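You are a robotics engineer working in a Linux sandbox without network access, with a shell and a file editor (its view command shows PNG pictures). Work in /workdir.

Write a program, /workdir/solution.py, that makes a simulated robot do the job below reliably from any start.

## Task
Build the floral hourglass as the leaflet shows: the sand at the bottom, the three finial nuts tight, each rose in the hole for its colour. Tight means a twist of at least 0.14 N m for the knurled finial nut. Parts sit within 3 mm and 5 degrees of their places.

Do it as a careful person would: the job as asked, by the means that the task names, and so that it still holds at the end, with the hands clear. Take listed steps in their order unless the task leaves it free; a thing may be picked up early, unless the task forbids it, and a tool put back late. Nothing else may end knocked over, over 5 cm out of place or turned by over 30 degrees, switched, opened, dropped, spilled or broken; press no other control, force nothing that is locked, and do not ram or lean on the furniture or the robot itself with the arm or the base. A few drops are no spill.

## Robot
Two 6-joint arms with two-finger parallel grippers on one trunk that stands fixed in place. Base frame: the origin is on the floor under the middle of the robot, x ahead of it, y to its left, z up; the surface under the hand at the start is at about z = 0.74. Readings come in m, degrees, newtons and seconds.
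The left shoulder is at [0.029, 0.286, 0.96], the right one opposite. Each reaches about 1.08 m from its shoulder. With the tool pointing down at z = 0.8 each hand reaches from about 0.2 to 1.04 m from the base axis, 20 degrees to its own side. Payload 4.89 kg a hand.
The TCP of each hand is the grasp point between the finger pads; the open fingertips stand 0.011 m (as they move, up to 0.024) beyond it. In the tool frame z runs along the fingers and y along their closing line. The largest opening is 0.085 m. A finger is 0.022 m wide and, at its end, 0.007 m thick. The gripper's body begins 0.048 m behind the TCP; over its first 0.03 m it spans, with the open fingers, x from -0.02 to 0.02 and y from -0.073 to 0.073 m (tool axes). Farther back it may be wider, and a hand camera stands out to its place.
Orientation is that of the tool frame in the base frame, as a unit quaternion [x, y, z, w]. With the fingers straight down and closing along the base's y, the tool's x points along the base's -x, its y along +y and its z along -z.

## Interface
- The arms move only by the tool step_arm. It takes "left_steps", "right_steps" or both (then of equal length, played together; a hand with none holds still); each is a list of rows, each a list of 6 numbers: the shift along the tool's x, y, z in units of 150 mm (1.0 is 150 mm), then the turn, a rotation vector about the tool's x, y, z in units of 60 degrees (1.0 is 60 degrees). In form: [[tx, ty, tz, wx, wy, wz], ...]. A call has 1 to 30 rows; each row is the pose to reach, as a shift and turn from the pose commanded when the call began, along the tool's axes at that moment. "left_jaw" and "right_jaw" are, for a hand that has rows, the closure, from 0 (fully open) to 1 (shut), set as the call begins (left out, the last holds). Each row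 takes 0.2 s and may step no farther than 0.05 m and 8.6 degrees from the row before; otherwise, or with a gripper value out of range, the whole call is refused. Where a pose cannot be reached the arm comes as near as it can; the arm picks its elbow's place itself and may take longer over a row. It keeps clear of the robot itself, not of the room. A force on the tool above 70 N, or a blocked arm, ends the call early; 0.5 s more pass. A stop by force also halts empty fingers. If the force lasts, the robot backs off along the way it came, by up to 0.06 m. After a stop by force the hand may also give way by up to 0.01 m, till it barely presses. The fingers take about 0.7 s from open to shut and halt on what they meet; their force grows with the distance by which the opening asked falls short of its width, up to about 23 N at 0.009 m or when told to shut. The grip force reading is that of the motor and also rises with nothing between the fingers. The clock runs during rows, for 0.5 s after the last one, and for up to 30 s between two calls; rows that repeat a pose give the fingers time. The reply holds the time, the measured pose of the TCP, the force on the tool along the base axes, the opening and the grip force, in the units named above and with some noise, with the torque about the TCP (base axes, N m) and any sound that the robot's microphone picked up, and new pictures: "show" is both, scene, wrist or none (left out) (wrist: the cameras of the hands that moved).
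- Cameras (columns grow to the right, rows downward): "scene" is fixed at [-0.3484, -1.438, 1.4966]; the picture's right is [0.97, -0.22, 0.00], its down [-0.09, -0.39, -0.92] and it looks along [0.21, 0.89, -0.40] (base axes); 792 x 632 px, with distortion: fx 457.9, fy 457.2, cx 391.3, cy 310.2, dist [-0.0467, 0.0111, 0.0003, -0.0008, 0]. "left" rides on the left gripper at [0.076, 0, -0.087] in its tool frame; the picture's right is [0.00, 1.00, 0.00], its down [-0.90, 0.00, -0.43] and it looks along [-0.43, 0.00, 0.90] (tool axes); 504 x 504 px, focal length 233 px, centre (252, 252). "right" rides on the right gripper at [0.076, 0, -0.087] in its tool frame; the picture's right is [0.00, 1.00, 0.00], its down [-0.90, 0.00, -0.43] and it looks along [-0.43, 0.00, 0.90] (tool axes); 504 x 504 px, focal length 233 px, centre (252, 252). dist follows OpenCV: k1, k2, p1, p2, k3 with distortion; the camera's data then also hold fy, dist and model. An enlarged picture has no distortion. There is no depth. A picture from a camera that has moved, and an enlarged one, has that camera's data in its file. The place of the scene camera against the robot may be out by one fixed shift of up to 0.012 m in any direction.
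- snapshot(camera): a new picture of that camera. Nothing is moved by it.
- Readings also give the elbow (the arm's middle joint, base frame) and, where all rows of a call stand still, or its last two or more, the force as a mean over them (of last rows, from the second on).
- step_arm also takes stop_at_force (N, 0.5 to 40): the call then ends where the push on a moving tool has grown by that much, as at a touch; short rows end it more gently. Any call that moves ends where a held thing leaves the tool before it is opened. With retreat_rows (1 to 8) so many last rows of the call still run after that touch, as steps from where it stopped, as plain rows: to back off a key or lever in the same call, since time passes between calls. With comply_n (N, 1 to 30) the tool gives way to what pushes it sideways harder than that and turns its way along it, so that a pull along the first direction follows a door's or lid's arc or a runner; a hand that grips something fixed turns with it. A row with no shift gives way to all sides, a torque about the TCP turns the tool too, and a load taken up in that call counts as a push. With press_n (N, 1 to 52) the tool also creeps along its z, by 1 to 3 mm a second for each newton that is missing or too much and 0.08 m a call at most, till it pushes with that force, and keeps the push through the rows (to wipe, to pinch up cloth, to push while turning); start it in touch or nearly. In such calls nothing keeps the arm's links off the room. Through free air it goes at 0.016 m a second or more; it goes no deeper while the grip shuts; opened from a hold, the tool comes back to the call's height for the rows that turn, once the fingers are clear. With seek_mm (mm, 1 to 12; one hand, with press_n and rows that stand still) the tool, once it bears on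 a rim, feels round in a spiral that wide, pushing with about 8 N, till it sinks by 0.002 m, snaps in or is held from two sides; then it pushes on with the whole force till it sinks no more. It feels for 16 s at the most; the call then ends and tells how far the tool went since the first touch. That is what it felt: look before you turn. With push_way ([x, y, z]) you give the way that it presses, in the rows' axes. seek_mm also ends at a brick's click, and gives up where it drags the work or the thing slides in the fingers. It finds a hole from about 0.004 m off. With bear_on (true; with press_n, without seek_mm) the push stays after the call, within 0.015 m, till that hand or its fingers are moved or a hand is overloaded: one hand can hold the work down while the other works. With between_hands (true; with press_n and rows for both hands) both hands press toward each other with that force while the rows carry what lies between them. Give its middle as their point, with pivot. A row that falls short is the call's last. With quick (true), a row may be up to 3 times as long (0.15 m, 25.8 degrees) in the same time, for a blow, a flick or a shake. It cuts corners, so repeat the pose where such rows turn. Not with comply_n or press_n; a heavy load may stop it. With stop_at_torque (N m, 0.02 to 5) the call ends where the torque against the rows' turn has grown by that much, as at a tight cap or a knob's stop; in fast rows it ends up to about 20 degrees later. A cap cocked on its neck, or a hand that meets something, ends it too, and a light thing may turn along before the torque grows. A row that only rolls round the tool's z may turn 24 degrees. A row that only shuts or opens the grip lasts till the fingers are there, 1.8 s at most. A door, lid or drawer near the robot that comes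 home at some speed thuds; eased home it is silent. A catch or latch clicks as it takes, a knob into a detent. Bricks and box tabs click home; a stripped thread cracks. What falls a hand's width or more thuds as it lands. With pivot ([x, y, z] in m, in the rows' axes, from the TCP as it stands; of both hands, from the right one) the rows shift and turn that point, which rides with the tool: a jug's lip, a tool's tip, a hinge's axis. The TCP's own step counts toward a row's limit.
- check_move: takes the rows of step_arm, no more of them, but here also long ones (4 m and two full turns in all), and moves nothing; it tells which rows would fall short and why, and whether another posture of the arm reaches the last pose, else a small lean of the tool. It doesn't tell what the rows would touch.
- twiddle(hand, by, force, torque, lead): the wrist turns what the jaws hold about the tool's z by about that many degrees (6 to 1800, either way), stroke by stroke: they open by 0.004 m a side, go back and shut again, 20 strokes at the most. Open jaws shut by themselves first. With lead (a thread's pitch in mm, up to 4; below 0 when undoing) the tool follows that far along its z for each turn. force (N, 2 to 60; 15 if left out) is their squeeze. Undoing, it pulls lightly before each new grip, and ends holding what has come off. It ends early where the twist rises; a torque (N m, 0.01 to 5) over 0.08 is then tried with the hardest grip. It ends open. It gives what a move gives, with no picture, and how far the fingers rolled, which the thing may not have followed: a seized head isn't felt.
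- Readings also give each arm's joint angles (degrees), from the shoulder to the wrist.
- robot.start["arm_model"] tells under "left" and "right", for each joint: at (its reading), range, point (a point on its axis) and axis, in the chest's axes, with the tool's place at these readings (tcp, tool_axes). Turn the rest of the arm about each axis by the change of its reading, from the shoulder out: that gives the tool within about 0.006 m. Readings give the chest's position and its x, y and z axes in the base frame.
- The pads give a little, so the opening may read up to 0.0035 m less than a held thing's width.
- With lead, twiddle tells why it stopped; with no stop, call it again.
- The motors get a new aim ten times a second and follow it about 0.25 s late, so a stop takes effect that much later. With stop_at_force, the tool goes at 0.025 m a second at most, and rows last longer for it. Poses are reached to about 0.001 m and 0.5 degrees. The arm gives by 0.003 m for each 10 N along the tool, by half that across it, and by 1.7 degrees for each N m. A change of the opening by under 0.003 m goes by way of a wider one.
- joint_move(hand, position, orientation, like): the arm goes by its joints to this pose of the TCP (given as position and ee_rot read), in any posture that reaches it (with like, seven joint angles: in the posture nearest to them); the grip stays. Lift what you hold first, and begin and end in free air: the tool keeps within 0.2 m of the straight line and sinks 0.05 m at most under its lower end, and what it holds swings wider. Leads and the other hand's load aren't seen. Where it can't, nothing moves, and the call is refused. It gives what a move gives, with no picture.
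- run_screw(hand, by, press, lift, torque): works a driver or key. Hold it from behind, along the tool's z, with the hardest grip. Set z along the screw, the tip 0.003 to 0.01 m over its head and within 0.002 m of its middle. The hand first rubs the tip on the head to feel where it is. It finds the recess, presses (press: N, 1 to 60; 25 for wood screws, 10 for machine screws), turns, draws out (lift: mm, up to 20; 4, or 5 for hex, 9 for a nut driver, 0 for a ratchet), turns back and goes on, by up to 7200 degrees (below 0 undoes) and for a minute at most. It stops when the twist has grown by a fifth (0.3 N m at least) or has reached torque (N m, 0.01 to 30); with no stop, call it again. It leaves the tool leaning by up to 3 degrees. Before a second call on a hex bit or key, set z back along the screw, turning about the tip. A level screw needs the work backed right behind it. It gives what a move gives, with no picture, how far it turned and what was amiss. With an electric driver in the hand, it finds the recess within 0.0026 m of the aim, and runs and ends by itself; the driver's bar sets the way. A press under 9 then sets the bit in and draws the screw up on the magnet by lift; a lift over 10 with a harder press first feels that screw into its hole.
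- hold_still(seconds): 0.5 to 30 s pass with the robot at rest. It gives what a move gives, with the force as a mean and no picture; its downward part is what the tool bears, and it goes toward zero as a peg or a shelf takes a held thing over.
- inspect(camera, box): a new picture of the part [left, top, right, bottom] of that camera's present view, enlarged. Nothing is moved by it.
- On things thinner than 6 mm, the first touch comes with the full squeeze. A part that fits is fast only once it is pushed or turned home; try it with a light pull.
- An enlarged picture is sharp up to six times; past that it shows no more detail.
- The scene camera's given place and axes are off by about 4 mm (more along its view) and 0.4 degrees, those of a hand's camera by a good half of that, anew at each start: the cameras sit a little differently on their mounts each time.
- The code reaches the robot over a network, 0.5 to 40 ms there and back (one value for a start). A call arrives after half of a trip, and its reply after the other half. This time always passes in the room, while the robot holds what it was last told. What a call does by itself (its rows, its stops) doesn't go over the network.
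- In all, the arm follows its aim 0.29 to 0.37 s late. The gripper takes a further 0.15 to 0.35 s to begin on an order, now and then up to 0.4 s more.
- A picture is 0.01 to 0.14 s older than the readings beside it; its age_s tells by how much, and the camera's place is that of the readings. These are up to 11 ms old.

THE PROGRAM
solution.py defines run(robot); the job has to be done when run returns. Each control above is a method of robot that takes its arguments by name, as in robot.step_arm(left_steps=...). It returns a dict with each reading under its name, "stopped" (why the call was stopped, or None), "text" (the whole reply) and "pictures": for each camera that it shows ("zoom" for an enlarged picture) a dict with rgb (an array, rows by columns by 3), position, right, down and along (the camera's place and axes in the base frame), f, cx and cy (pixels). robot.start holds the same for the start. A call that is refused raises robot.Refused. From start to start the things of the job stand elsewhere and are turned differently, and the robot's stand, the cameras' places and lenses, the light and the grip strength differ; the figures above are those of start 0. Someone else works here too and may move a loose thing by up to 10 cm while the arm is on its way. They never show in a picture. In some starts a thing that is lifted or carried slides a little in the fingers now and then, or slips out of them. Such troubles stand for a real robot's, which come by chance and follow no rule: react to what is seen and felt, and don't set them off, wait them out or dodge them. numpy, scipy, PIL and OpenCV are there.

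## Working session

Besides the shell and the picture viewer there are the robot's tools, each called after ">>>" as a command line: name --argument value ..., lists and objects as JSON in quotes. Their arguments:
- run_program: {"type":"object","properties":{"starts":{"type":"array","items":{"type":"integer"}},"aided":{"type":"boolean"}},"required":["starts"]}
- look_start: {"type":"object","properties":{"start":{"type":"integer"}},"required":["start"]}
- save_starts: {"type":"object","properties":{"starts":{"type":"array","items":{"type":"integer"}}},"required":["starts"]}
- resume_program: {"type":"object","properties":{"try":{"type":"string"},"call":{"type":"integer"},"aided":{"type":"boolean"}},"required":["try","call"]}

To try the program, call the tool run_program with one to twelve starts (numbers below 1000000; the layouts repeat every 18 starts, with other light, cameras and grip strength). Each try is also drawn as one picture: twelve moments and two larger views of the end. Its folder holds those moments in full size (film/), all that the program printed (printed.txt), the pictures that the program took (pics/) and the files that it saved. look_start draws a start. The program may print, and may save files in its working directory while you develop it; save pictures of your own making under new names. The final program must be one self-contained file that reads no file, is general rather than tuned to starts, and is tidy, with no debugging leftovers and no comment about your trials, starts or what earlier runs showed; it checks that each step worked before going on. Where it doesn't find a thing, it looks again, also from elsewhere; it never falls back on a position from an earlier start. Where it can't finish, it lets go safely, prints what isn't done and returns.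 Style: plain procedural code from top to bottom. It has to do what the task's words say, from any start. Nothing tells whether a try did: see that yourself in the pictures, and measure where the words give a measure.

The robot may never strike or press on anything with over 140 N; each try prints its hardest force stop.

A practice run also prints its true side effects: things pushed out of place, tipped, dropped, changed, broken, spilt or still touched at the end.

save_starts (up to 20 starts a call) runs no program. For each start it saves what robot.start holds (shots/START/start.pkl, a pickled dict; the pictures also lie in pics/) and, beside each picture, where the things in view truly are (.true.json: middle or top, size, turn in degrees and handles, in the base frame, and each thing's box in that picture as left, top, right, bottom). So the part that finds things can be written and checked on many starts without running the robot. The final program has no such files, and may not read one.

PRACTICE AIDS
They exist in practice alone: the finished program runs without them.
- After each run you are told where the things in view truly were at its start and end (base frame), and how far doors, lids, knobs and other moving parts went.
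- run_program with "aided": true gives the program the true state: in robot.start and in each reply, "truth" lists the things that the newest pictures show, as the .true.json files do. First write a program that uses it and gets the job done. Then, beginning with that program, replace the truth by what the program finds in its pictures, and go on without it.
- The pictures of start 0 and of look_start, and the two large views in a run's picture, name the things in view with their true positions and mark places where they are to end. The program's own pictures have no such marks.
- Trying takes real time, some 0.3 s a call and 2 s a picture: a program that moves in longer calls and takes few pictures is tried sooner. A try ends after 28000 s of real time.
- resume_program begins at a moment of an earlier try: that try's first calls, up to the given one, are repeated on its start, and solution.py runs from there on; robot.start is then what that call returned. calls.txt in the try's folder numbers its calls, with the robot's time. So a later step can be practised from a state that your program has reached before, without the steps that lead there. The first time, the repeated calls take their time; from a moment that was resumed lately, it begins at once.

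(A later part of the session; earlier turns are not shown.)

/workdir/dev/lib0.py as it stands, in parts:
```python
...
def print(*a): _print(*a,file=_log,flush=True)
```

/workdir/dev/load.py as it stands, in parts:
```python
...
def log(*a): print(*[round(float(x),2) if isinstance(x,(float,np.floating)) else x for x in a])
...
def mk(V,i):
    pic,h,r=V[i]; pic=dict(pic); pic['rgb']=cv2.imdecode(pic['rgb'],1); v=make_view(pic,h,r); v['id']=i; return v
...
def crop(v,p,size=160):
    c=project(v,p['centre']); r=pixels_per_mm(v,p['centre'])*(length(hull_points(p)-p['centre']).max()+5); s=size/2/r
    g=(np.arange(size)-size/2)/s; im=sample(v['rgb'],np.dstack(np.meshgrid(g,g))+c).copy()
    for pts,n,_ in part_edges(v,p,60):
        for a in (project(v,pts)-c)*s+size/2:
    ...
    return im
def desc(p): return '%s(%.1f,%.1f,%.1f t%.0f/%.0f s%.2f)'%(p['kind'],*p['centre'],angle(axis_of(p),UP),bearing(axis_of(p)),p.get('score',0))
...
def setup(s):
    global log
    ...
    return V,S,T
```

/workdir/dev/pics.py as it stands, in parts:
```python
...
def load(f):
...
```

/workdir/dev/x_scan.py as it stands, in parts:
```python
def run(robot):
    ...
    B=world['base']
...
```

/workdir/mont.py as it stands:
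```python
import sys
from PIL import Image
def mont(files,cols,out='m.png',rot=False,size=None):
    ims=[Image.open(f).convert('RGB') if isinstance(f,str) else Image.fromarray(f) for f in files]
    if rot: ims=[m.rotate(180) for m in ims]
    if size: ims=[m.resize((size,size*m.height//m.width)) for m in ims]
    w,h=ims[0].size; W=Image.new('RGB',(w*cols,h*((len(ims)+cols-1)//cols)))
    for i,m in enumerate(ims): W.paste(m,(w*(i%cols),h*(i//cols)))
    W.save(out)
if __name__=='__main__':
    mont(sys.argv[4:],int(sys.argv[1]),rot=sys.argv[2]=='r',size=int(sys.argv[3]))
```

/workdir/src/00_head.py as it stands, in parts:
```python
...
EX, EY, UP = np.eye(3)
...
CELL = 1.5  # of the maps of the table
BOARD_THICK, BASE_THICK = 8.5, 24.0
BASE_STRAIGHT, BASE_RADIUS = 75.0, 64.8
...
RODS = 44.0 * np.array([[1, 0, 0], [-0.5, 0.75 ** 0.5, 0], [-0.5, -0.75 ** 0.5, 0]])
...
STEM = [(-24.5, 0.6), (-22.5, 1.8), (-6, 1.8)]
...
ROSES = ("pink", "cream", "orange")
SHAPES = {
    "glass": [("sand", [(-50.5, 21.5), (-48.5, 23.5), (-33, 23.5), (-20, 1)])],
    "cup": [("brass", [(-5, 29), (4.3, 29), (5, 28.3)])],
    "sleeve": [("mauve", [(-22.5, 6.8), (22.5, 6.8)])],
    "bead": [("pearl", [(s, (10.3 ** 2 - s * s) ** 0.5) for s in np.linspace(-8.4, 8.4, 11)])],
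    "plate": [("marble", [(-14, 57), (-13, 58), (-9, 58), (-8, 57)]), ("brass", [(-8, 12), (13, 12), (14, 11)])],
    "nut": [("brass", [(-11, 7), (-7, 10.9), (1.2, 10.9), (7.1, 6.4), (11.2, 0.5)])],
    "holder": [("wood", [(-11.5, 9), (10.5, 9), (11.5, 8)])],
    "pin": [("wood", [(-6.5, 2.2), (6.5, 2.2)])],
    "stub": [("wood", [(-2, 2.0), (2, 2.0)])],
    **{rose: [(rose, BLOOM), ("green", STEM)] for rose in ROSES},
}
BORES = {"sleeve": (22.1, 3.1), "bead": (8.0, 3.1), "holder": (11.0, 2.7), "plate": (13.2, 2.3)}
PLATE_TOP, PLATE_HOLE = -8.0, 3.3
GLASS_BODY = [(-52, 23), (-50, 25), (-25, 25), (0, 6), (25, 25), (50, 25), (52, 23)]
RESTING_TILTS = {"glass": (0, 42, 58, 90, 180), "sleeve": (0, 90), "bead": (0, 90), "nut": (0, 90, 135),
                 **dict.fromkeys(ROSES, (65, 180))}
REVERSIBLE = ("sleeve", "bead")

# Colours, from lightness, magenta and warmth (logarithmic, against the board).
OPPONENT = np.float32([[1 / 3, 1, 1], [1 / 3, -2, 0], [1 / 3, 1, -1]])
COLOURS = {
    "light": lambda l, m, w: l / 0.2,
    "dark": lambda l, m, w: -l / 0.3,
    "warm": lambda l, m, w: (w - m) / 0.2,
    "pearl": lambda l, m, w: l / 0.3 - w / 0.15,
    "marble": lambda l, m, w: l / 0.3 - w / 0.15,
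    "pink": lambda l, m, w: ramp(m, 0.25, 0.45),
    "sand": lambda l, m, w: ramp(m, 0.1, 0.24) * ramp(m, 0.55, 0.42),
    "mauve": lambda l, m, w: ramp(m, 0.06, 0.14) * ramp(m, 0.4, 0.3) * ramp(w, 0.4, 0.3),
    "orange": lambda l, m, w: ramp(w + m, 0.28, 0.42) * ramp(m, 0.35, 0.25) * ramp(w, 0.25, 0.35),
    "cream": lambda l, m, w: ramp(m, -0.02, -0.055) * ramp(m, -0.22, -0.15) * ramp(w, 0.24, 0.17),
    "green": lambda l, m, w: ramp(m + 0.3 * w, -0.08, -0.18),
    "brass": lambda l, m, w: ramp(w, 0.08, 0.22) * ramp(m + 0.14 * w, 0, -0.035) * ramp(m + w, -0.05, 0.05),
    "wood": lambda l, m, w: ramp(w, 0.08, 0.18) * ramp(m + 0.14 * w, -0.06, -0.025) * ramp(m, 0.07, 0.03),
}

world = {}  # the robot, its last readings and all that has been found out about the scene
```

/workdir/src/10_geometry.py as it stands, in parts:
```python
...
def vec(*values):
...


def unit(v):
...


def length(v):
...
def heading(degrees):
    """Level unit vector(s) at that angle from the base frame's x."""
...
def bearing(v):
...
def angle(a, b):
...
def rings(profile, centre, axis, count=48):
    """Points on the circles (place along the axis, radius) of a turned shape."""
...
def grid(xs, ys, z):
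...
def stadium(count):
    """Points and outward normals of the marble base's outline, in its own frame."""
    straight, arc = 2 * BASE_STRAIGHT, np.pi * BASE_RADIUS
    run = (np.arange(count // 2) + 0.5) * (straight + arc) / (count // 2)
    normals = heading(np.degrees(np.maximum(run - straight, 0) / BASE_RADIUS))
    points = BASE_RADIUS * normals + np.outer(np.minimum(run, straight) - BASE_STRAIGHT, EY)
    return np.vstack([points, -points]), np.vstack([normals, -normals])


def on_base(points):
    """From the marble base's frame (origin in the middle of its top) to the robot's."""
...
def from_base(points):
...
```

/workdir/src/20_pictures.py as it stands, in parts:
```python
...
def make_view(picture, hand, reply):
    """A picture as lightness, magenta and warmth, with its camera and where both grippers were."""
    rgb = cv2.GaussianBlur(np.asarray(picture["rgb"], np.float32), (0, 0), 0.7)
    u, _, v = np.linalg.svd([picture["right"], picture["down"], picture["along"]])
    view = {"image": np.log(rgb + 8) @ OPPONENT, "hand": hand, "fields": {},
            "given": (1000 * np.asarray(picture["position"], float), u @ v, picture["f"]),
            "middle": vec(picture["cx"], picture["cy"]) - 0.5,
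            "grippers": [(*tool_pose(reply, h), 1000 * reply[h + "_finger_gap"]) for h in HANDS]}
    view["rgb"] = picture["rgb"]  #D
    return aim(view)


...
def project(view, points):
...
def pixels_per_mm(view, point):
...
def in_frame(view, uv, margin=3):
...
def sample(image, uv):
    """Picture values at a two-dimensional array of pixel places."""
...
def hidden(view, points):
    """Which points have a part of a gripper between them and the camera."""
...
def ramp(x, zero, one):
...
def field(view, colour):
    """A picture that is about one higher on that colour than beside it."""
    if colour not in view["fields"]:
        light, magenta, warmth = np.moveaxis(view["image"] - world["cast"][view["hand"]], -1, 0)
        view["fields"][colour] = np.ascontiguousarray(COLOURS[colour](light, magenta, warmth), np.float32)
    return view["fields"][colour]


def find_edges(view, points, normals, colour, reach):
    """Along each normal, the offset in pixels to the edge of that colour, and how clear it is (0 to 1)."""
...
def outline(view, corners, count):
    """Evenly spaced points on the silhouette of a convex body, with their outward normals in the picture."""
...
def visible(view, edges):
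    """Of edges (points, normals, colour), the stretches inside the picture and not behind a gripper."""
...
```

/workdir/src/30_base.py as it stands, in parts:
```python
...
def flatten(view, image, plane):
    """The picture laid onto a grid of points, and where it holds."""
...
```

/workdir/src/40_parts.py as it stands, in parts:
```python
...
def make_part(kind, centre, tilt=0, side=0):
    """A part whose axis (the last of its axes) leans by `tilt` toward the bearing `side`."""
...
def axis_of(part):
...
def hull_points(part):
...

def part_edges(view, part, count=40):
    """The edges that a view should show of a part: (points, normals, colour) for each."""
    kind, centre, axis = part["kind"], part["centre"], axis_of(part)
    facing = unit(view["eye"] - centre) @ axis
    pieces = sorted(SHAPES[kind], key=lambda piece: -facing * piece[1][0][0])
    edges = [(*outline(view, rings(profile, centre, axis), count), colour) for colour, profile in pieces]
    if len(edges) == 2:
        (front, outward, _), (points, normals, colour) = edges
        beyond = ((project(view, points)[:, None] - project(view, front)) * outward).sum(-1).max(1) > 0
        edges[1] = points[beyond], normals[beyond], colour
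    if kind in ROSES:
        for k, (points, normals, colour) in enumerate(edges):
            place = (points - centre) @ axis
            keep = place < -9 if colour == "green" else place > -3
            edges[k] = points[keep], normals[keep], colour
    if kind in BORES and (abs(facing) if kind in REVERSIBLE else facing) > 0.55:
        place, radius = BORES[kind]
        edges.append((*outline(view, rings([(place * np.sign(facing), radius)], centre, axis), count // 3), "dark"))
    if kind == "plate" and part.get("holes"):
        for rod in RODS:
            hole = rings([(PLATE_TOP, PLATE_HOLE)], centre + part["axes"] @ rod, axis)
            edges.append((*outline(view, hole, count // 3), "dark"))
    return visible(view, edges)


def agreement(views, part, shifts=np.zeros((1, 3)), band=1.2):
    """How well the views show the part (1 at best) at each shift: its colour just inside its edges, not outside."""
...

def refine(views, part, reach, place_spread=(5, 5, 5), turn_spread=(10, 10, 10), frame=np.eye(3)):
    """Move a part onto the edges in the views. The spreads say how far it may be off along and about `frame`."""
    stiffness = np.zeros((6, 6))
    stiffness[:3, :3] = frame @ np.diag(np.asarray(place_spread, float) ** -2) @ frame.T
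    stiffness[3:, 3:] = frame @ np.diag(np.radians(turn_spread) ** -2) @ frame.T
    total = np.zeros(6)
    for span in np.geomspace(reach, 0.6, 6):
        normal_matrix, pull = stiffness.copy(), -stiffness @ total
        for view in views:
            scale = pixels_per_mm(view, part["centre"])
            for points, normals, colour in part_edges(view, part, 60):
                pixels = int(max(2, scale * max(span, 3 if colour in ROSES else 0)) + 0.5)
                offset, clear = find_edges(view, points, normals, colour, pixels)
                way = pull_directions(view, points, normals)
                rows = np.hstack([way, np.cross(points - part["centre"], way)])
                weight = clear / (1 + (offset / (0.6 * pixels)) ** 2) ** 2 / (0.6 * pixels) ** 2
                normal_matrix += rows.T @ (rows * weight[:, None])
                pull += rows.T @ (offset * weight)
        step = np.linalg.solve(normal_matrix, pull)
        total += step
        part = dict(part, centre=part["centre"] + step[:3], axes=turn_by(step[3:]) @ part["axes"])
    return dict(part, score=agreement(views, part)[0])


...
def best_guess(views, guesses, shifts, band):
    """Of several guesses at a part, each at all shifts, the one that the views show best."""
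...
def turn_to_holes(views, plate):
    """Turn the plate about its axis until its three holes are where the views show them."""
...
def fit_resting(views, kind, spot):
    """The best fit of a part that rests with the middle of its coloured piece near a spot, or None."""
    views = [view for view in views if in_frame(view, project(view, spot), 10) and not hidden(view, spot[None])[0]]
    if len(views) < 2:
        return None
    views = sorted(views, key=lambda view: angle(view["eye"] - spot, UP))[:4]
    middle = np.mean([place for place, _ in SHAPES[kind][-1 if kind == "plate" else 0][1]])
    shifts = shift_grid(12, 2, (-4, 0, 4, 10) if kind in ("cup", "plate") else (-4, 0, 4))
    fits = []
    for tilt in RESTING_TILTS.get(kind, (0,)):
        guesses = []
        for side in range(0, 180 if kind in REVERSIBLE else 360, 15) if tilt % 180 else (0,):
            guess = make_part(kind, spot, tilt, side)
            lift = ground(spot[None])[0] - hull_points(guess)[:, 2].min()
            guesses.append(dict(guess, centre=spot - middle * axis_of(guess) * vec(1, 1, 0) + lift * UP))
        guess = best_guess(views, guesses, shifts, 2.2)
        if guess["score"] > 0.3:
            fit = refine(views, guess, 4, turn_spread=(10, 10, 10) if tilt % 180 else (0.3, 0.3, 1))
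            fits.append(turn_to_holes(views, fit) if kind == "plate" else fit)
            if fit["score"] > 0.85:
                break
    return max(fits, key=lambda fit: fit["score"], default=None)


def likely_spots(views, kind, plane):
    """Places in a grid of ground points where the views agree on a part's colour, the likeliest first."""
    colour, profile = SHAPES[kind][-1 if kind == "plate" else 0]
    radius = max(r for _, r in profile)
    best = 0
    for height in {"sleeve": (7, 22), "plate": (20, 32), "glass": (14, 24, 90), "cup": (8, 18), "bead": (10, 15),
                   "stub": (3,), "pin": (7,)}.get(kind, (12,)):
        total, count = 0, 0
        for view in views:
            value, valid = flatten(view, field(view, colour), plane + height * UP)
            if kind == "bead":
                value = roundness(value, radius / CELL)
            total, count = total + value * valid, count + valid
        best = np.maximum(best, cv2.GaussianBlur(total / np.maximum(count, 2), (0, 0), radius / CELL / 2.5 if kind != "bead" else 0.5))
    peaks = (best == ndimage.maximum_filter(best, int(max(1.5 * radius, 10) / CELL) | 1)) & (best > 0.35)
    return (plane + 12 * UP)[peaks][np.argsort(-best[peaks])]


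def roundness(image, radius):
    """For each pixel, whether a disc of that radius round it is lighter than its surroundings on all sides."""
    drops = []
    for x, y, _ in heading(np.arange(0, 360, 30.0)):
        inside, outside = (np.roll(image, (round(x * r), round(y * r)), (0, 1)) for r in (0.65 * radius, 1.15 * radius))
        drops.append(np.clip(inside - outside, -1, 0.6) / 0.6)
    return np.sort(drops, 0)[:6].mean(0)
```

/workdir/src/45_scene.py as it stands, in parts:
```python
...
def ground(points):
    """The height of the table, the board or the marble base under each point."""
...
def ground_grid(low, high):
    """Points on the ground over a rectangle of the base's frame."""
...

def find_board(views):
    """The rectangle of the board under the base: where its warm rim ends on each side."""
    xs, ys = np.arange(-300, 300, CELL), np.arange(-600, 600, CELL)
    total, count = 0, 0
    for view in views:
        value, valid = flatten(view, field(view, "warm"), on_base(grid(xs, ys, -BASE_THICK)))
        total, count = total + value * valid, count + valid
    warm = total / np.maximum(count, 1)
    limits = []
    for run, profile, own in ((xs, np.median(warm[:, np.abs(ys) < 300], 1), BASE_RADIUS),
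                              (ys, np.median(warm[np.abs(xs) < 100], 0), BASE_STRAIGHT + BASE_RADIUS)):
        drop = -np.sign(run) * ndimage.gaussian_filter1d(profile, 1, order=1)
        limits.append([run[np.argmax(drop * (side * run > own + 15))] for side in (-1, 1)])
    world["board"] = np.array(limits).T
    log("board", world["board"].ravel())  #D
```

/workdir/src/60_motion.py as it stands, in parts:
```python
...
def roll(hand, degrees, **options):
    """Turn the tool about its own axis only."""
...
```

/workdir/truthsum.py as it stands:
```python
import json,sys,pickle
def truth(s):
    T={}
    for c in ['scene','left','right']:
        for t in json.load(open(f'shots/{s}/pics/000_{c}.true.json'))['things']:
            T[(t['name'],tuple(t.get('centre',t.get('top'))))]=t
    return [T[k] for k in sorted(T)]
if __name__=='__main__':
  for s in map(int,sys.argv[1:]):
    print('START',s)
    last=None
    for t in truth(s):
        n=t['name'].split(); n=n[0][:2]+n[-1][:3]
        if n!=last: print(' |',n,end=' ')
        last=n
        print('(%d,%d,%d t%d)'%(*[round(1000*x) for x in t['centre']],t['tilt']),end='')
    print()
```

View /workdir/m.png

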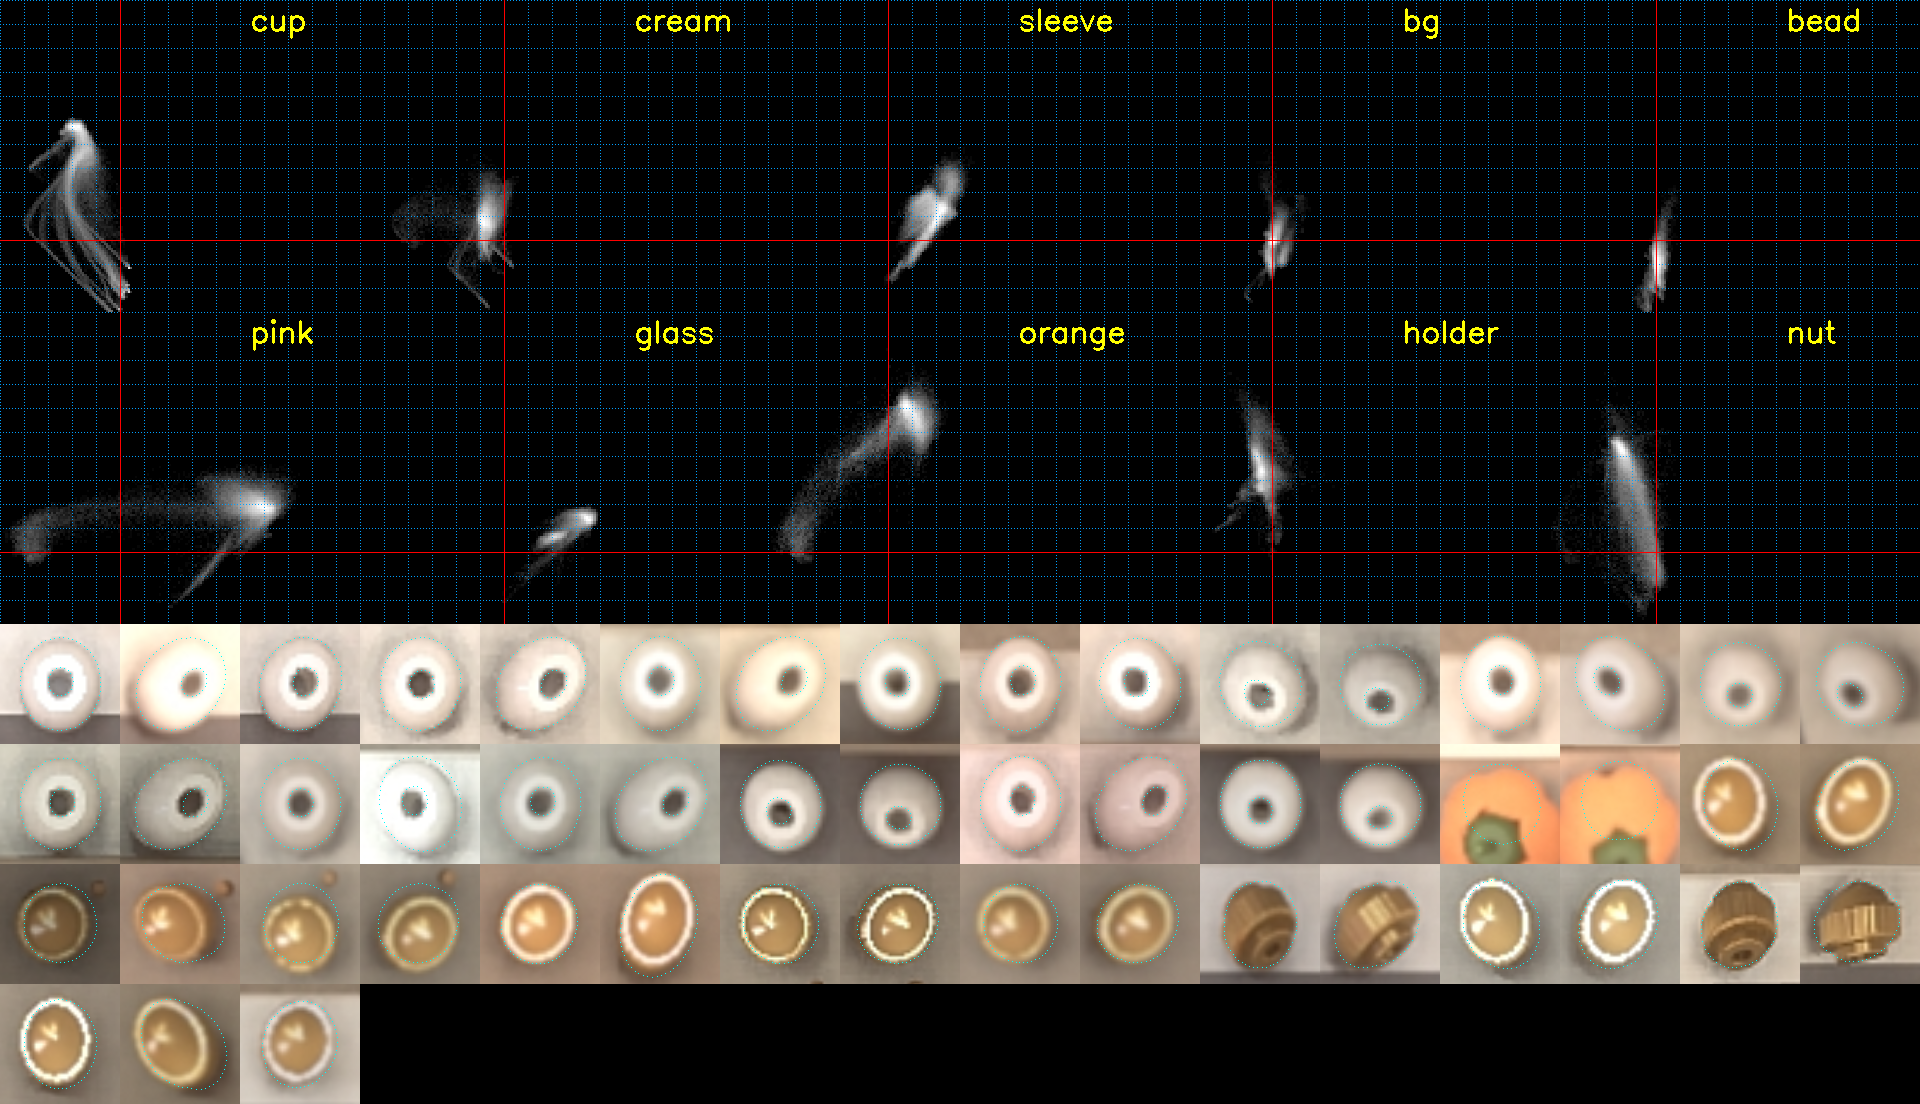

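```bash
cd /workdir; python3 - <<'E'
s=open('src/00_head.py').read()
s=s.replace('"glass": [("sand",','"glass": [("magenta",').replace('("brass", [','("shiny", [').replace('("mauve", [','("magenta", [').replace('("pearl", [','("white", [').replace('("marble", [','("white", [').replace('("wood", [','("warm", [')
a=s.index('# Colours, from'); b=s.index('world = {}')
s=s[:a]+'''# Colours, from lightness, magenta and warmth (logarithmic, against the board).
# The first rise by one or more across an edge; those named after a part are one on it and zero elsewhere.
OPPONENT = np.float32([[1 / 3, 1, 1], [1 / 3, -2, 0], [1 / 3, 1, -1]])
COLOURS = {
    "light": lambda l, m, w: l / 0.2,
    "dark": lambda l, m, w: -l / 0.3,
    "warm": lambda l, m, w: (w - m) / 0.2,
    "shiny": lambda l, m, w: l / 0.3 + (w - m) / 0.25,
    "white": lambda l, m, w: l / 0.12 + m / 0.06 - w / 0.1,
    "magenta": lambda l, m, w: np.minimum(m, 0.3) / 0.12,
    "green": lambda l, m, w: ramp(m + 0.3 * w, -0.08, -0.18) * ramp(w, -0.15, -0.08),
    "pink": lambda l, m, w: ramp(m, 0.25, 0.42),
    "orange": lambda l, m, w: ramp(w + m, 0.3, 0.45) * ramp(m, 0.35, 0.25) * ramp(w, 0.25, 0.35),
    "cream": lambda l, m, w: ramp(m, -0.018, -0.05) * ramp(m, -0.26, -0.18) * ramp(w, 0.26, 0.19) * ramp(w, -0.12, -0.05),
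    "glass": lambda l, m, w: ramp(m, 0.1, 0.16) * ramp(m, 0.5, 0.42) * ramp(w, 0.35, 0.25),
    "sleeve": lambda l, m, w: ramp(m, 0.05, 0.11) * ramp(m, 0.4, 0.32) * ramp(w, 0.42, 0.34),
    "bead": lambda l, m, w: ramp(np.abs(m), 0.1, 0.06) * ramp(w, 0.04, -0.03),
    **dict.fromkeys(("cup", "plate", "nut"), lambda l, m, w: ramp(w - m, 0.14, 0.3) * ramp(m + 0.14 * w, 0, -0.035)),
    **dict.fromkeys(("holder", "pin", "stub"), lambda l, m, w: ramp(w, 0.1, 0.18) * ramp(np.abs(m + 0.02), 0.1, 0.06)),
}

'''+s[b:]
open('src/00_head.py','w').write(s)

s=open('src/20_pictures.py').read()
s=s.replace('''"hand": hand, "fields": {},
''','''"hand": hand, "fields": {},
            "red_clipped": (rgb[..., 0] > 249) & (rgb[..., 1] < 215),
''')
s=s.replace('''        view["fields"][colour] = np.ascontiguousarray(COLOURS[colour](light, magenta, warmth), np.float32)
''','''        value = COLOURS[colour](light, magenta, warmth)
        if colour in ("orange", "pink", "sleeve"):
            lost = np.float32(0.18) * view["red_clipped"]
            value = np.maximum(value, COLOURS[colour](light, magenta + lost, warmth + lost))
        view["fields"][colour] = np.ascontiguousarray(value, np.float32)
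''')
open('src/20_pictures.py','w').write(s)

s=open('src/40_parts.py').read()
s=s.replace('count // 3','count // 2')
s=s.replace('''    return dict(part, score=agreement(views, part)[0])
''','''    return dict(part, score=quality(views, part))


def quality(views, part):
    """How sure it is that the part is there (1 at best): clear edges right on its outline and its colour within."""
    scores = []
    for view in views:
        scale, hits = pixels_per_mm(view, part["centre"]), []
        for points, normals, colour in part_edges(view, part):
            slack = 0.9 + scale * (2.0 if colour in ROSES else 0.6 if part["kind"] == "glass" else 0.3)
            offset, clear = find_edges(view, points, normals, colour, int(1.5 * slack + 1))
            hits.extend(ramp(clear, 0.1, 0.4) / (1 + (offset / slack) ** 4))
        if len(hits) >= 12:
            profile = coloured_piece(part["kind"])
            rim = outline(view, rings(profile, part["centre"], axis_of(part)), 20)[0]
            inside = np.vstack([rim + share * (rim.mean(0) - rim) for share in (0.3, 0.5)])
            inside = inside[in_frame(view, project(view, inside)) & ~hidden(view, inside)]
            colour = sample(field(view, part["kind"]), project(view, inside)[None]).mean() if len(inside) else 0
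            scores.append(np.mean(hits) * ramp(colour, 0.1, 0.5))
    return float(np.mean(sorted(scores)[len(scores) // 3:])) if scores else 0.0


def coloured_piece(kind):
    return SHAPES[kind][-1 if kind == "plate" else 0][1]
''')
s=s.replace('''np.mean([place for place, _ in SHAPES[kind][-1 if kind == "plate" else 0][1]])''','''np.mean(coloured_piece(kind), 0)[0]''')
s=s.replace('''UP))[:4]''','''UP))[:6]''').replace('guess = best_guess(views, guesses, shifts, 2.2)','guess = best_guess(views[:4], guesses, shifts, 2.2)')
a=s.index('def likely_spots')
s=s[:a]+'''def likely_spots(views, kind, plane):
    """Places over a grid of ground points where the views agree on a part's look, the likeliest first."""
    radius = np.max(coloured_piece(kind), 0)[1] / CELL
    best = 0
    for height in SPOT_HEIGHTS.get(kind, (12,)):
        total, count = 0, 0
        for view in views:
            value, valid = flatten(view, field(view, kind), plane + height * UP)
            if kind == "bead":
                light = flatten(view, field(view, "light"), plane + height * UP)[0]
                spot = roundness(-light / 1.5, 0, 5 / CELL) if height > 12 else roundness(light, 0.6 * radius, 1.2 * radius)
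                value = spot * ramp(cv2.blur(value, (9, 9)), 0.2, 0.5)
            total, count = total + value * valid, count + valid
        best = np.maximum(best, total / np.maximum(count, 2))
    best = cv2.GaussianBlur(best, (0, 0), 0.5 if kind == "bead" else radius / 2.5)
    peaks = (best == ndimage.maximum_filter(best, int(max(1.5 * radius, 7)) | 1)) & (best > 0.35)
    labels, count = ndimage.label(peaks)
    cells = [tuple(np.round(cell).astype(int)) for cell in ndimage.center_of_mass(peaks, labels, range(1, count + 1))]
    return [plane[cell] + 12 * UP for cell in sorted(cells, key=lambda cell: -best[cell])]


def roundness(image, inner, outer):
    """For each pixel, whether the picture is higher at the inner radius than at the outer on all sides (1 if so)."""
    drops = []
    for x, y, _ in heading(np.arange(0, 360, 45.0)):
        inside, outside = (np.roll(image, (round(x * r), round(y * r)), (0, 1)) for r in (inner, outer))
        drops.append(np.clip(inside - outside, 0, 1))
    return (np.min(drops, 0) + np.mean(drops, 0) ** 3) / 2
'''
open('src/40_parts.py','w').write(s)
s=open('src/00_head.py').read()
s=s.replace('REVERSIBLE =','''SPOT_HEIGHTS = {"glass": (18, 90), "cup": (10, 19), "sleeve": (7, 24), "bead": (9, 16), "plate": (18, 30),
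                "pin": (7,), "stub": (3,)}
REVERSIBLE =''')
open('src/00_head.py','w').write(s)
s=open('src/45_scene.py').read()
a=s.index('def find_board')
s=s[:a]+'''def find_board(views):
    """The rectangle of the board under the base: where its warm rim ends on each side."""
    runs = np.arange(-300, 300, CELL), np.arange(-600, 600, CELL)
    total, count = 0, 0
    for view in views:
        value, valid = flatten(view, field(view, "warm"), on_base(grid(*runs, -BASE_THICK)))
        total = total + valid * np.clip(np.gradient(cv2.GaussianBlur(value, (0, 0), 1)), -0.3, 0.3)
        count = count + valid
    slope = total / np.maximum(count, 2)
    slopes = np.median(slope[0][:, np.abs(runs[1]) < 300], 1), np.median(slope[1][np.abs(runs[0]) < 100], 0)
    world["board"] = np.array([[run[np.argmax(-side * rise * (side * run > own + 15))] for run, rise, own
                                in zip(runs, slopes, (BASE_RADIUS, BASE_STRAIGHT + BASE_RADIUS))] for side in (-1, 1)])
    log("board", world["board"].ravel())  #D
'''
open('src/45_scene.py','w').write(s)
E
cat > /tmp/a.py <<'E'
exec(open('/workdir/dev/load.py').read())
for s in map(int,sys.argv[2:]):
    V,S,T=setup(s); plane=ground_grid((-260,-520),(250,540)); o=[]; t0=t1=0
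    for kind in (SHAPES if sys.argv[1]=='all' else sys.argv[1].split(',')):
        t=time.time(); sp=likely_spots(S,kind,plane); t0+=time.time()-t; t=time.time()
        F=[fit_resting(S,kind,p) for p in sp[:30]]; t1+=time.time()-t
        F=sorted([f for f in F if f and f['score']>0.3],key=lambda f:-f['score'])
        G=[]
        for f in F:
            if all(length(f['centre']-g['centre'])>8 for g in G): G.append(f)
        TT=[x[1] for x in T if x[0]==kind]; e=lambda f:min(length(f['centre']-x) for x in TT)
        if kind in('pin','stub','holder'): o.append(kind[:3]+' %d/%d'%(sum(f['score']>.6 for f in G),len(G))); continue
        o.append(kind[:3]+'(%d) '%len(sp)+' '.join(('' if not TT or e(f)<9 else 'X')+'%d'%(100*f['score'])+('t%.0f'%angle(axis_of(f),UP) if kind in('nut','bead','glass','sleeve') and angle(axis_of(f),UP)>3 else '')+(':%.0f'%e(f) if TT and 2<e(f)<9 else '') for f in G))
    print(s,world['board'].ravel().astype(int),'%.0f+%.0fs'%(t0,t1),' | '.join(o))
E
export OMP_NUM_THREADS=1 OPENBLAS_NUM_THREADS=1; python3 /tmp/a.py all 0 1 2 4 5 7 > /tmp/o1 & python3 /tmp/a.py all 8 9 10 11 13 16 > /tmp/o2; wait; cat /tmp/o1 /tmp/o2
```

```text
0 [-180 -409  120  409] 9+14s gla(10) 97t55:3 X42t38 X40t66 X31t94 X30t180 | cup(4) 90 | sle(52) 99 98 98 95 94 92 | bea(6) 78 62 57 X50 X45 X41 | pla(15) 90 | nut(15) 93 93 86 58t145 50t93 49t135 48t92 46t91 32t137 | hol 5/6 | pin 10/14 | stu 13/18 | pin(4) 97 96 | cre(8) 93 85 | ora(2) 73
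1 [-180 -409  120  409] 7+12s gla(8) 99t44:4 X41t41 | cup(4) 92 | sle(27) 96 95 95 95 93 90 X32t101 X30t91 | bea(7) 98 75 51 X50 X42 X41 X36 | pla(10) 87 | nut(11) 95 94 94 59 47t95 34t135 32 30t127 | hol 5/6 | pin 10/16 | stu 11/20 | pin(4) 98 X94 | cre(10) 88:2 77 | ora(1) 86
2 [-180 -409  120  409] 8+12s gla(8) 99t38:3 X39t84 | cup(4) 93 | sle(27) 98 97 97 96 94 89 X31t88 | bea(6) 98 77 66 X49 X44 X41 | pla(14) 89 | nut(12) 95 89t89 85 58 54t90 45 43t88 | hol 5/6 | pin 9/16 | stu 10/19 | pin(4) 98 96 | cre(7) 97 90 | ora(1) 73
4 [-180 -409  120  409] 8+15s gla(10) 88:3 X38 X34t82 | cup(3) 92 | sle(29) 98t91 98 97 95 95 95 | bea(7) 97 96 75 X50 X46 X41 | pla(16) 91 | nut(15) 94 79t101 65 58t146 51t129 47 32t87 | hol 5/6 | pin 13/15 | stu 13/23 | pin(5) 94 88:3 | cre(7) 97 97 | ora(1) 95
5 [-180 -409  121  409] 7+13s gla(10) 98t35:3 X41t91 | cup(2) 88 | sle(27) 97 95 95 94 93 92 | bea(6) 97 70 69t72 X47 X41 X40t87 | pla(10) 86 | nut(11) 91 89 74t96 57 50t88 48t93 45t87 | hol 5/6 | pin 13/17 | stu 13/22 | pin(6) 98 82 | cre(10) 90 X86 | ora(1) 95
7 [-180 -409  120  409] 8+15s gla(9) 90 X45t74 X43t93 X37t49 X35t80 | cup(4) 91 | sle(23) 98 98 98 97 94 93t89 X30t91 X30t96 | bea(6) 97 92 76 X51 X45 X41 | pla(15) 91 | nut(13) 93 91 89 65t146 50t90 50t140 49t91 42t93 | hol 5/5 | pin 12/17 | stu 13/22 | pin(5) 92 75 | cre(8) 98 93 | ora(1) 91
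8 [-180 -409  121  409] 9+15s gla(9) 85:3 X45t45 | cup(2) 94 | sle(31) 97 96 95 95 93t89 93 | bea(6) 98 95 73 X49 X43 X43 | pla(13) 88 | nut(11) 95 90 90 58 57t129 49t91 | hol 5/5 | pin 12/17 | stu 11/21 | pin(3) 97 71:3 | cre(9) 97 97 | ora(1) 76
9 [-180 -409  121  411] 8+15s gla(7) 98t56:4 X40t45 X36t55 | cup(3) 94 | sle(30) 94 94 92 91 90 88 X46t93 X34t94 | bea(6) 95 94 94 X47 X39 X37 | pla(14) 85 | nut(13) 90 76t129 67t94 55t141 48 45t93 33t131 | hol 5/5 | pin 11/18 | stu 10/22 | pin(4) 92 X71 | cre(8) 95 94 X45 | ora(1) 97
10 [-180 -409  121  409] 7+13s gla(15) 88:3 X37t87 | cup(2) 89 | sle(67) X97 96 95t92 95 94 86 | bea(7) 96 62t91:3 55 X50 X44 X43 | pla(10) 88 | nut(11) X91 86 71t138:5 X57 X42 X38 X34t94 | hol 5/5 | pin 10/17 | stu 13/20 | pin(5) 95 81 | cre(6) 85 84 | ora(1) 99
11 [-180 -409  121  409] 7+15s gla(7) 98t50:3 X47t43 | cup(5) 91 | sle(26) 97 95 93 93 92 91 | bea(6) 95 91 84 X48 X45 X42 | pla(14) 86 | nut(14) 96 96 72t100 57t138 49t89 45t133 44 37t89 36t91 | hol 5/7 | pin 13/18 | stu 12/25 | pin(4) 98 80:2 | cre(8) 96 91 | ora(1) 81
13 [-180 -409  121  409] 8+14s gla(8) 99t47:4 X43t94 | cup(3) 91 | sle(26) 95 95 95 94 92 91 X30t89 | bea(6) 97 96 94 X47 X43 X42 | pla(11) 85 | nut(12) 94 83t132 71 58 49 43t86 41t87 | hol 5/6 | pin 11/18 | stu 14/23 | pin(4) 97 95 | cre(8) 98 96 | ora(1) 90
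16 [-180 -409  120  409] 8+14s gla(7) 89:2 X43t89 X32t60 | cup(2) 90 | sle(26) 97 97 97 95 92 87t91 X31t89 | bea(6) 96 95 61 X51 X44 X43 | pla(15) 90 | nut(15) 81 75t96 67 56 53t133 51t99 50t134 33t89 | hol 5/6 | pin 9/14 | stu 9/18 | pin(3) 98 97 | cre(8) 97:2 97 | ora(1) 92
```

```bash
cd /workdir; cat > /tmp/b.py <<'E'
exec(open('/workdir/dev/load.py').read())
out=[]
for s,kind,rng in [(1,'pink',(.93,.95)),(5,'cream',(.85,.87)),(9,'pink',(.6,.8)),(7,'pink',(.6,.8)),(0,'orange',(.6,.8)),(10,'pink',(.6,.85)),(4,'nut',(.6,.8)),(5,'nut',(.6,.8)),(9,'nut',(.6,.8)),(10,'nut',(.6,.8)),(11,'nut',(.6,.8)),(13,'nut',(.6,.85)),(16,'nut',(.6,.8)),(2,'nut',(.88,.9)),(5,'glass',(.9,1)),(0,'glass',(.9,1)),(4,'glass',(.8,1))]:
    V,S,T=setup(s); plane=ground_grid((-260,-520),(250,540)); G=[]
    for p in likely_spots(S,kind,plane):
        f=fit_resting(S,kind,p)
        if f and rng[0]<f['score']<rng[1] and all(length(f['centre']-g['centre'])>8 for g in G):
            G.append(f); print(s,desc(f),[ (c,t) for k,c,t in T if k==kind and length(c-f['centre'])<30])
            vs=sorted([v for v in S if in_frame(v,project(v,f['centre']),15)],key=lambda v:angle(v['eye']-f['centre'],UP))
            out+=[crop(v,f,160) for v in (vs[0],vs[len(vs)//2],vs[-1])]
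mont(out,12)
E
export OMP_NUM_THREADS=1 OPENBLAS_NUM_THREADS=1; python3 /tmp/b.py
```

```text
1 pink(755.1,-422.4,751.6 t42/144 s0.95) [(array([ 749., -418.,  773.]), 180)]
5 cream(477.2,-433.0,748.6 t45/-176 s0.86) [(array([ 471., -434.,  764.]), 180)]
9 pink(881.9,-385.3,777.8 t180/-147 s0.71) [(array([ 893., -380.,  757.]), 56)]
7 pink(578.5,-299.7,771.6 t180/-120 s0.76) [(array([ 579., -299.,  773.]), 180)]
0 orange(521.6,-380.3,770.9 t180/3 s0.74) []
10 pink(586.0,-280.0,771.7 t180/-63 s0.81) [(array([ 585., -279.,  773.]), 180)]
4 nut(456.6,-37.4,748.6 t0/-160 s0.65) []
4 nut(472.1,-247.9,744.9 t101/-10 s0.79) []
5 nut(463.3,-205.5,752.6 t96/134 s0.75) []
9 nut(570.5,-126.2,747.4 t129/-142 s0.77) []
9 nut(570.8,-195.0,743.9 t94/122 s0.67) []
10 nut(268.5,-144.8,745.7 t138/32 s0.72) [(array([ 267., -145.,  751.]), 0)]
11 nut(469.9,-238.0,748.9 t100/-24 s0.73) []
13 nut(473.6,-168.1,750.8 t0/-0 s0.72) []
13 nut(474.1,-285.7,746.4 t132/-49 s0.83) []
16 nut(466.0,-96.6,750.7 t0/-85 s0.67) []
16 nut(463.3,-246.9,753.0 t96/138 s0.76) []
2 nut(470.4,-197.5,749.5 t89/117 s0.89) []
5 glass(847.0,112.0,797.2 t35/-1 s0.98) [(array([849., 112., 795.]), 40)]
0 glass(852.4,34.7,788.8 t55/2 s0.97) [(array([853.,  35., 786.]), 59)]
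4 glass(617.4,154.7,803.6 t0/-146 s0.89) [(array([617., 154., 801.]), 0)]
```

View /workdir/m.png

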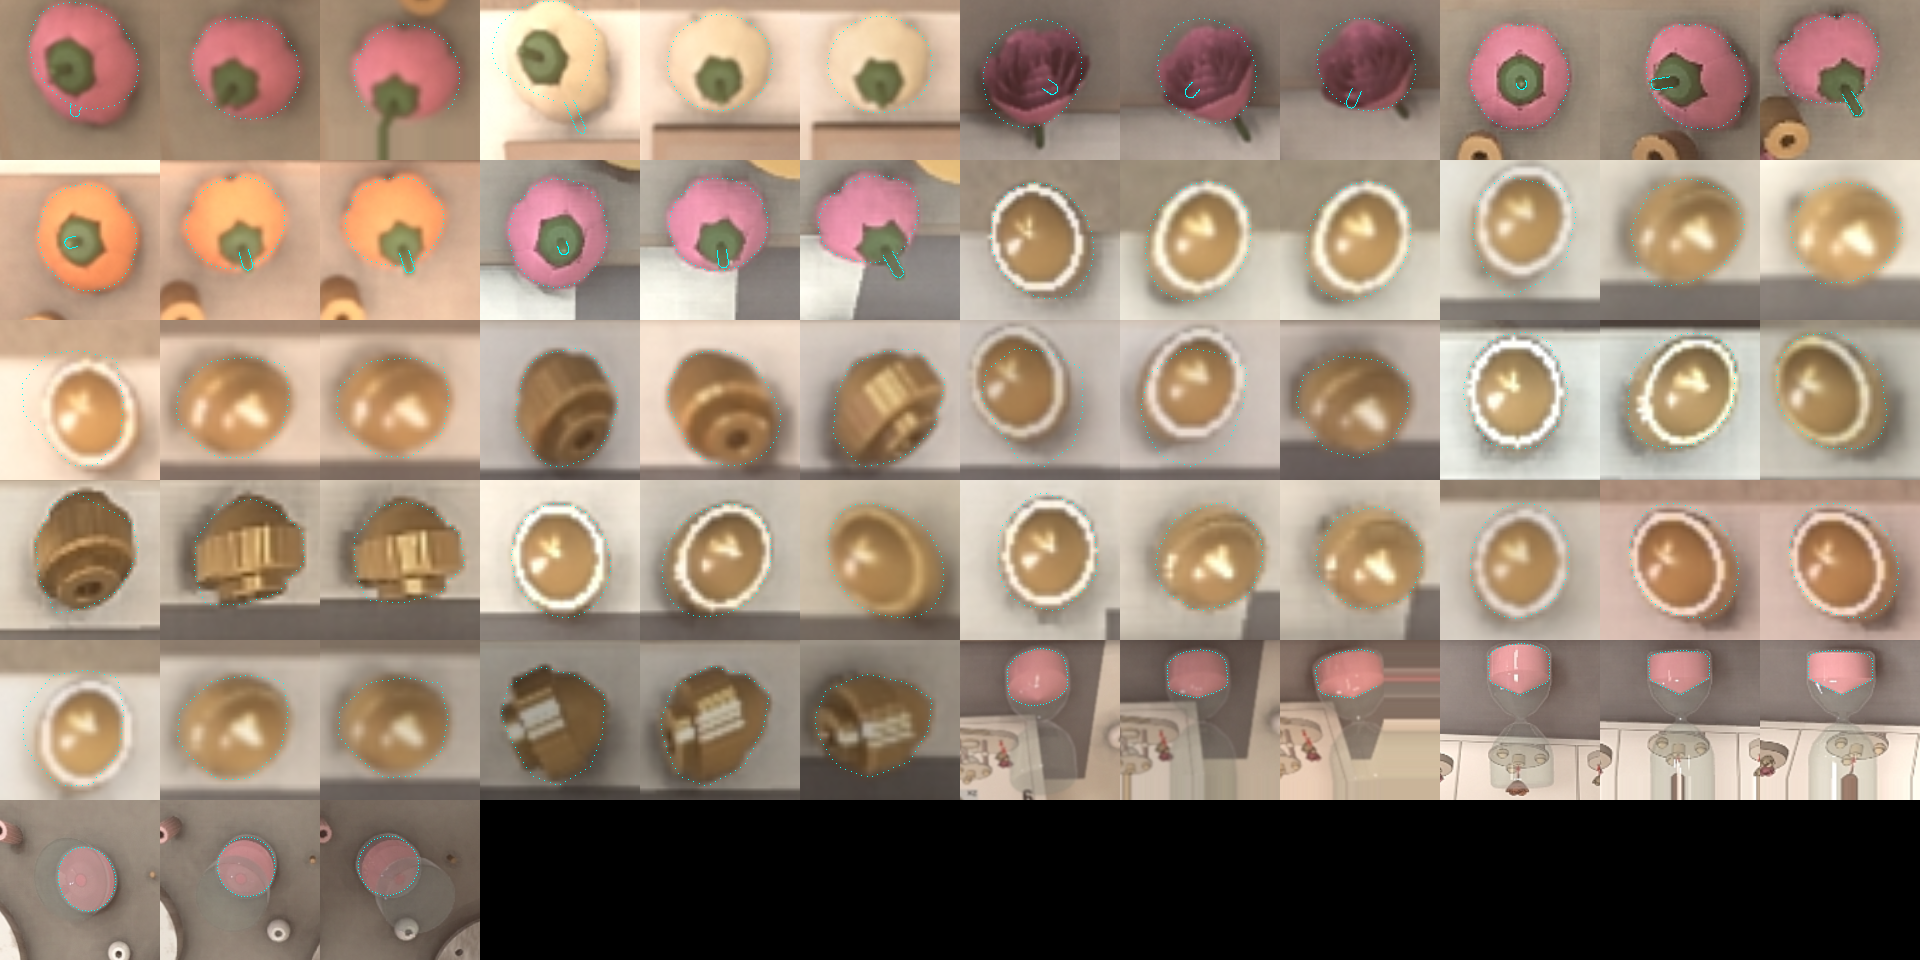

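```bash
cd /workdir; python3 - <<'E'
s=open('src/00_head.py').read()
a=s.index('BORES ='); b=s.index('PLATE_TOP')
s=s[:a]+'''# Circles on a part: (place, radius, colour within, cosine of the view to the axis beyond which it shows).
MARKS = {
    "sleeve": [(22.1, 3.1, "dark", 0.55), (-22.1, 3.1, "dark", -0.55)],
    "bead": [(8.0, 3.1, "dark", 0.5), (-8.0, 3.1, "dark", -0.5)],
    "plate": [(13.2, 2.3, "dark", 0.7)],
    "nut": [(2.3, 8.9, "warm", 0.9), (-10.6, 2.2, "dark", -0.6)],
    "holder": [(11.0, 2.7, "dark", 0.55)],
    **dict.fromkeys(ROSES, [(-3, 8, "green", -0.6)]),
}
'''+s[b:]
s=s.replace('(65, 180)','(65, 180, 50, 80)').replace('(0, 90, 135)','(0, 90, 128)')
open('src/00_head.py','w').write(s)
s=open('src/40_parts.py').read()
a=s.index('def part_edges'); b=s.index('def refine')
s=s[:a]+'''def outside_of(view, edge, front):
    """The stretch of an edge that a view shows outside another, closed one."""
    points, normals, colour = edge
    keep = ((project(view, points)[:, None] - project(view, front[0])) * front[1]).sum(-1).max(1) > 0
    return points[keep], normals[keep], colour


def part_edges(view, part, count=40):
    """The edges that a view should show of a part: (points, normals, colour) for each."""
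    kind, centre, axis = part["kind"], part["centre"], axis_of(part)
    facing = unit(view["eye"] - centre) @ axis
    pieces = sorted(SHAPES[kind], key=lambda piece: -facing * piece[1][0][0])
    edges = [(*outline(view, rings(profile, centre, axis), count), colour) for colour, profile in pieces]
    edges[1:] = [outside_of(view, edge, edges[0]) for edge in edges[1:]]
    marks = [(*outline(view, rings([(place, radius)], centre, axis), count // 2), colour)
             for place, radius, colour, limit in MARKS.get(kind, ()) if facing / limit > 1]
    if kind in ROSES:
        for k, edge in enumerate(edges):
            points, normals, colour = outside_of(view, edge, marks[0]) if marks else edge
            place = (points - centre) @ axis
            keep = place < -9 if colour == "stem" else place > -3
            edges[k] = points[keep], normals[keep], colour
    if part.get("holes"):
        for rod in RODS:
            hole = rings([(PLATE_TOP, PLATE_HOLE)], centre + part["axes"] @ rod, axis)
            marks.append((*outline(view, hole, count // 2), "dark"))
    return visible(view, edges + marks)


def agreement(views, part, shifts, band):
    """How well the views show the part (1 at best) at each shift: its colour just inside its edges, not outside."""
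    scores = []
    for view in views:
        edges = part_edges(view, part)
        count = sum(len(edge[0]) for edge in edges)
        if count < 12:
            continue
        scale = pixels_per_mm(view, part["centre"])
        moved = (project(view, part["centre"] + shifts) - project(view, part["centre"]))[:, None]
        total = 0
        for points, normals, colour in edges:
            width = min(band, 1.8) if colour in ("stem", "dark") else max(band, 1.5 * ROUGHNESS.get(colour, 0))
            uv, out = project(view, points) + moved, normals * max(width * scale, 1.8)
            drop = sample(field(view, colour), uv - out) - sample(field(view, colour), uv + out)
            total = total + np.clip(drop, -1, 1).sum(1)
        scores.append(total / (count + 8))
    return np.mean(scores, 0) if scores else np.zeros(len(shifts))


'''+s[b:]
s=s.replace('max(span, 3 if colour in ROSES else 0)','max(span, 1.5 * ROUGHNESS.get(colour, 0))')
s=s.replace('''(2.0 if colour in ROSES else 0.6 if part["kind"] == "glass" else 0.3)''','ROUGHNESS.get(colour, 0.35)')
s=s.replace('''            scores.append(np.mean(hits) * ramp(colour, 0.1, 0.5))
    return float(np.mean(sorted(scores)[len(scores) // 3:])) if scores else 0.0''','''            scores.append(np.sum(hits) / (len(hits) + 3) * ramp(colour, 0.1, 0.5))
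    return float(np.average(sorted(scores), weights=np.linspace(1, 2, len(scores)))) if scores else 0.0''')
a=s.index('        if guess["score"] > 0.3:'); b=s.index('def likely_spots')
s=s[:a]+'''        if guess["score"] > 0.25:
            fit = refine(views, guess, 4, turn_spread=(10, 10, 10) if tilt % 180 else (0.3, 0.3, 1))
            fits.append(as_resting(turn_to_holes(views, fit) if kind == "plate" else fit))
    return max(fits, key=lambda fit: fit["score"], default=None)


def as_resting(part):
    """Mark a fit down where it floats over the ground or sinks into it, and a little where it lies askew."""
    points = hull_points(part)
    height = (points[:, 2] - ground(points)).min()
    miss = max(-height, height - STANDS.get(part["kind"], 0))
    askew = part["kind"] in ("bead", "nut") and abs(axis_of(part)[2]) < 0.95
    return dict(part, score=part["score"] * (1 - 0.5 * ramp(miss, 2.5, 10)) - 0.08 * askew)


'''+s[b:]
open('src/40_parts.py','w').write(s)
s=open('src/00_head.py').read()
s=s.replace('("green", STEM)','("stem", STEM)').replace('8, "green"','8, "calyx"').replace('''    "green": lambda l, m, w: ramp(m + 0.3 * w, -0.08, -0.18) * ramp(w, -0.15, -0.08),''','''    **dict.fromkeys(("stem", "calyx"), lambda l, m, w: ramp(m + 0.3 * w, -0.08, -0.18) * ramp(w, -0.15, -0.08)),''')
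s=s.replace('REVERSIBLE =','''STANDS = {"cup": 10, "plate": 12}  # these may rest on a stand of that height
ROUGHNESS = {"calyx": 1.5, **dict.fromkeys(ROSES, 2.0)}  # how far such an edge strays from the turned shape
REVERSIBLE =''')
open('src/00_head.py','w').write(s)
E
cat > /tmp/c.py <<'E'
exec(open('/workdir/dev/load.py').read())
from scipy.optimize import minimize
D=[]
for s in (0,1,2,4,5,7,8,11):
    V,S,T=setup(s); k,c,t=[x for x in T if x[0]=='glass'][0]
    f=fit_resting(S,k,likely_spots(S,k,ground_grid(from_base(c)[:2]-60,from_base(c)[:2]+40))[0])
    p=make_part(k,c-0.5*UP,t,bearing(axis_of(f))); vs=[v for v in S+[mk(V,37)] if in_frame(v,project(v,c-40*axis_of(p)),25)]
    D.append((p,vs[-4:]))
def cost(x):
    SHAPES['glass']=[('magenta',[(x[0],x[1]-1.5),(x[0]+1.5,x[1]),(x[2],x[4]),(x[3],1)])]; e=[]
    for p,vs in D:
        for v in vs:
            for pts,n,c in part_edges(v,p):
                o,w=find_edges(v,pts,n,c,5); e.extend(np.log1p(o[w>0.3]**2))
    return np.mean(e)
x0=vec(-50.5,23.5,-33,-20,23.5)
r=minimize(cost,x0,method='Nelder-Mead',options=dict(initial_simplex=np.vstack([x0,x0+1.5*np.eye(5)]),maxfev=200)); print(cost(x0),r.fun,r.x)
E
export OMP_NUM_THREADS=1 OPENBLAS_NUM_THREADS=1; python3 /tmp/c.py
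```

```text
0.7176782265342078 0.3598285015460496 [-50.47  22.82 -31.1  -19.85  23.92]
```

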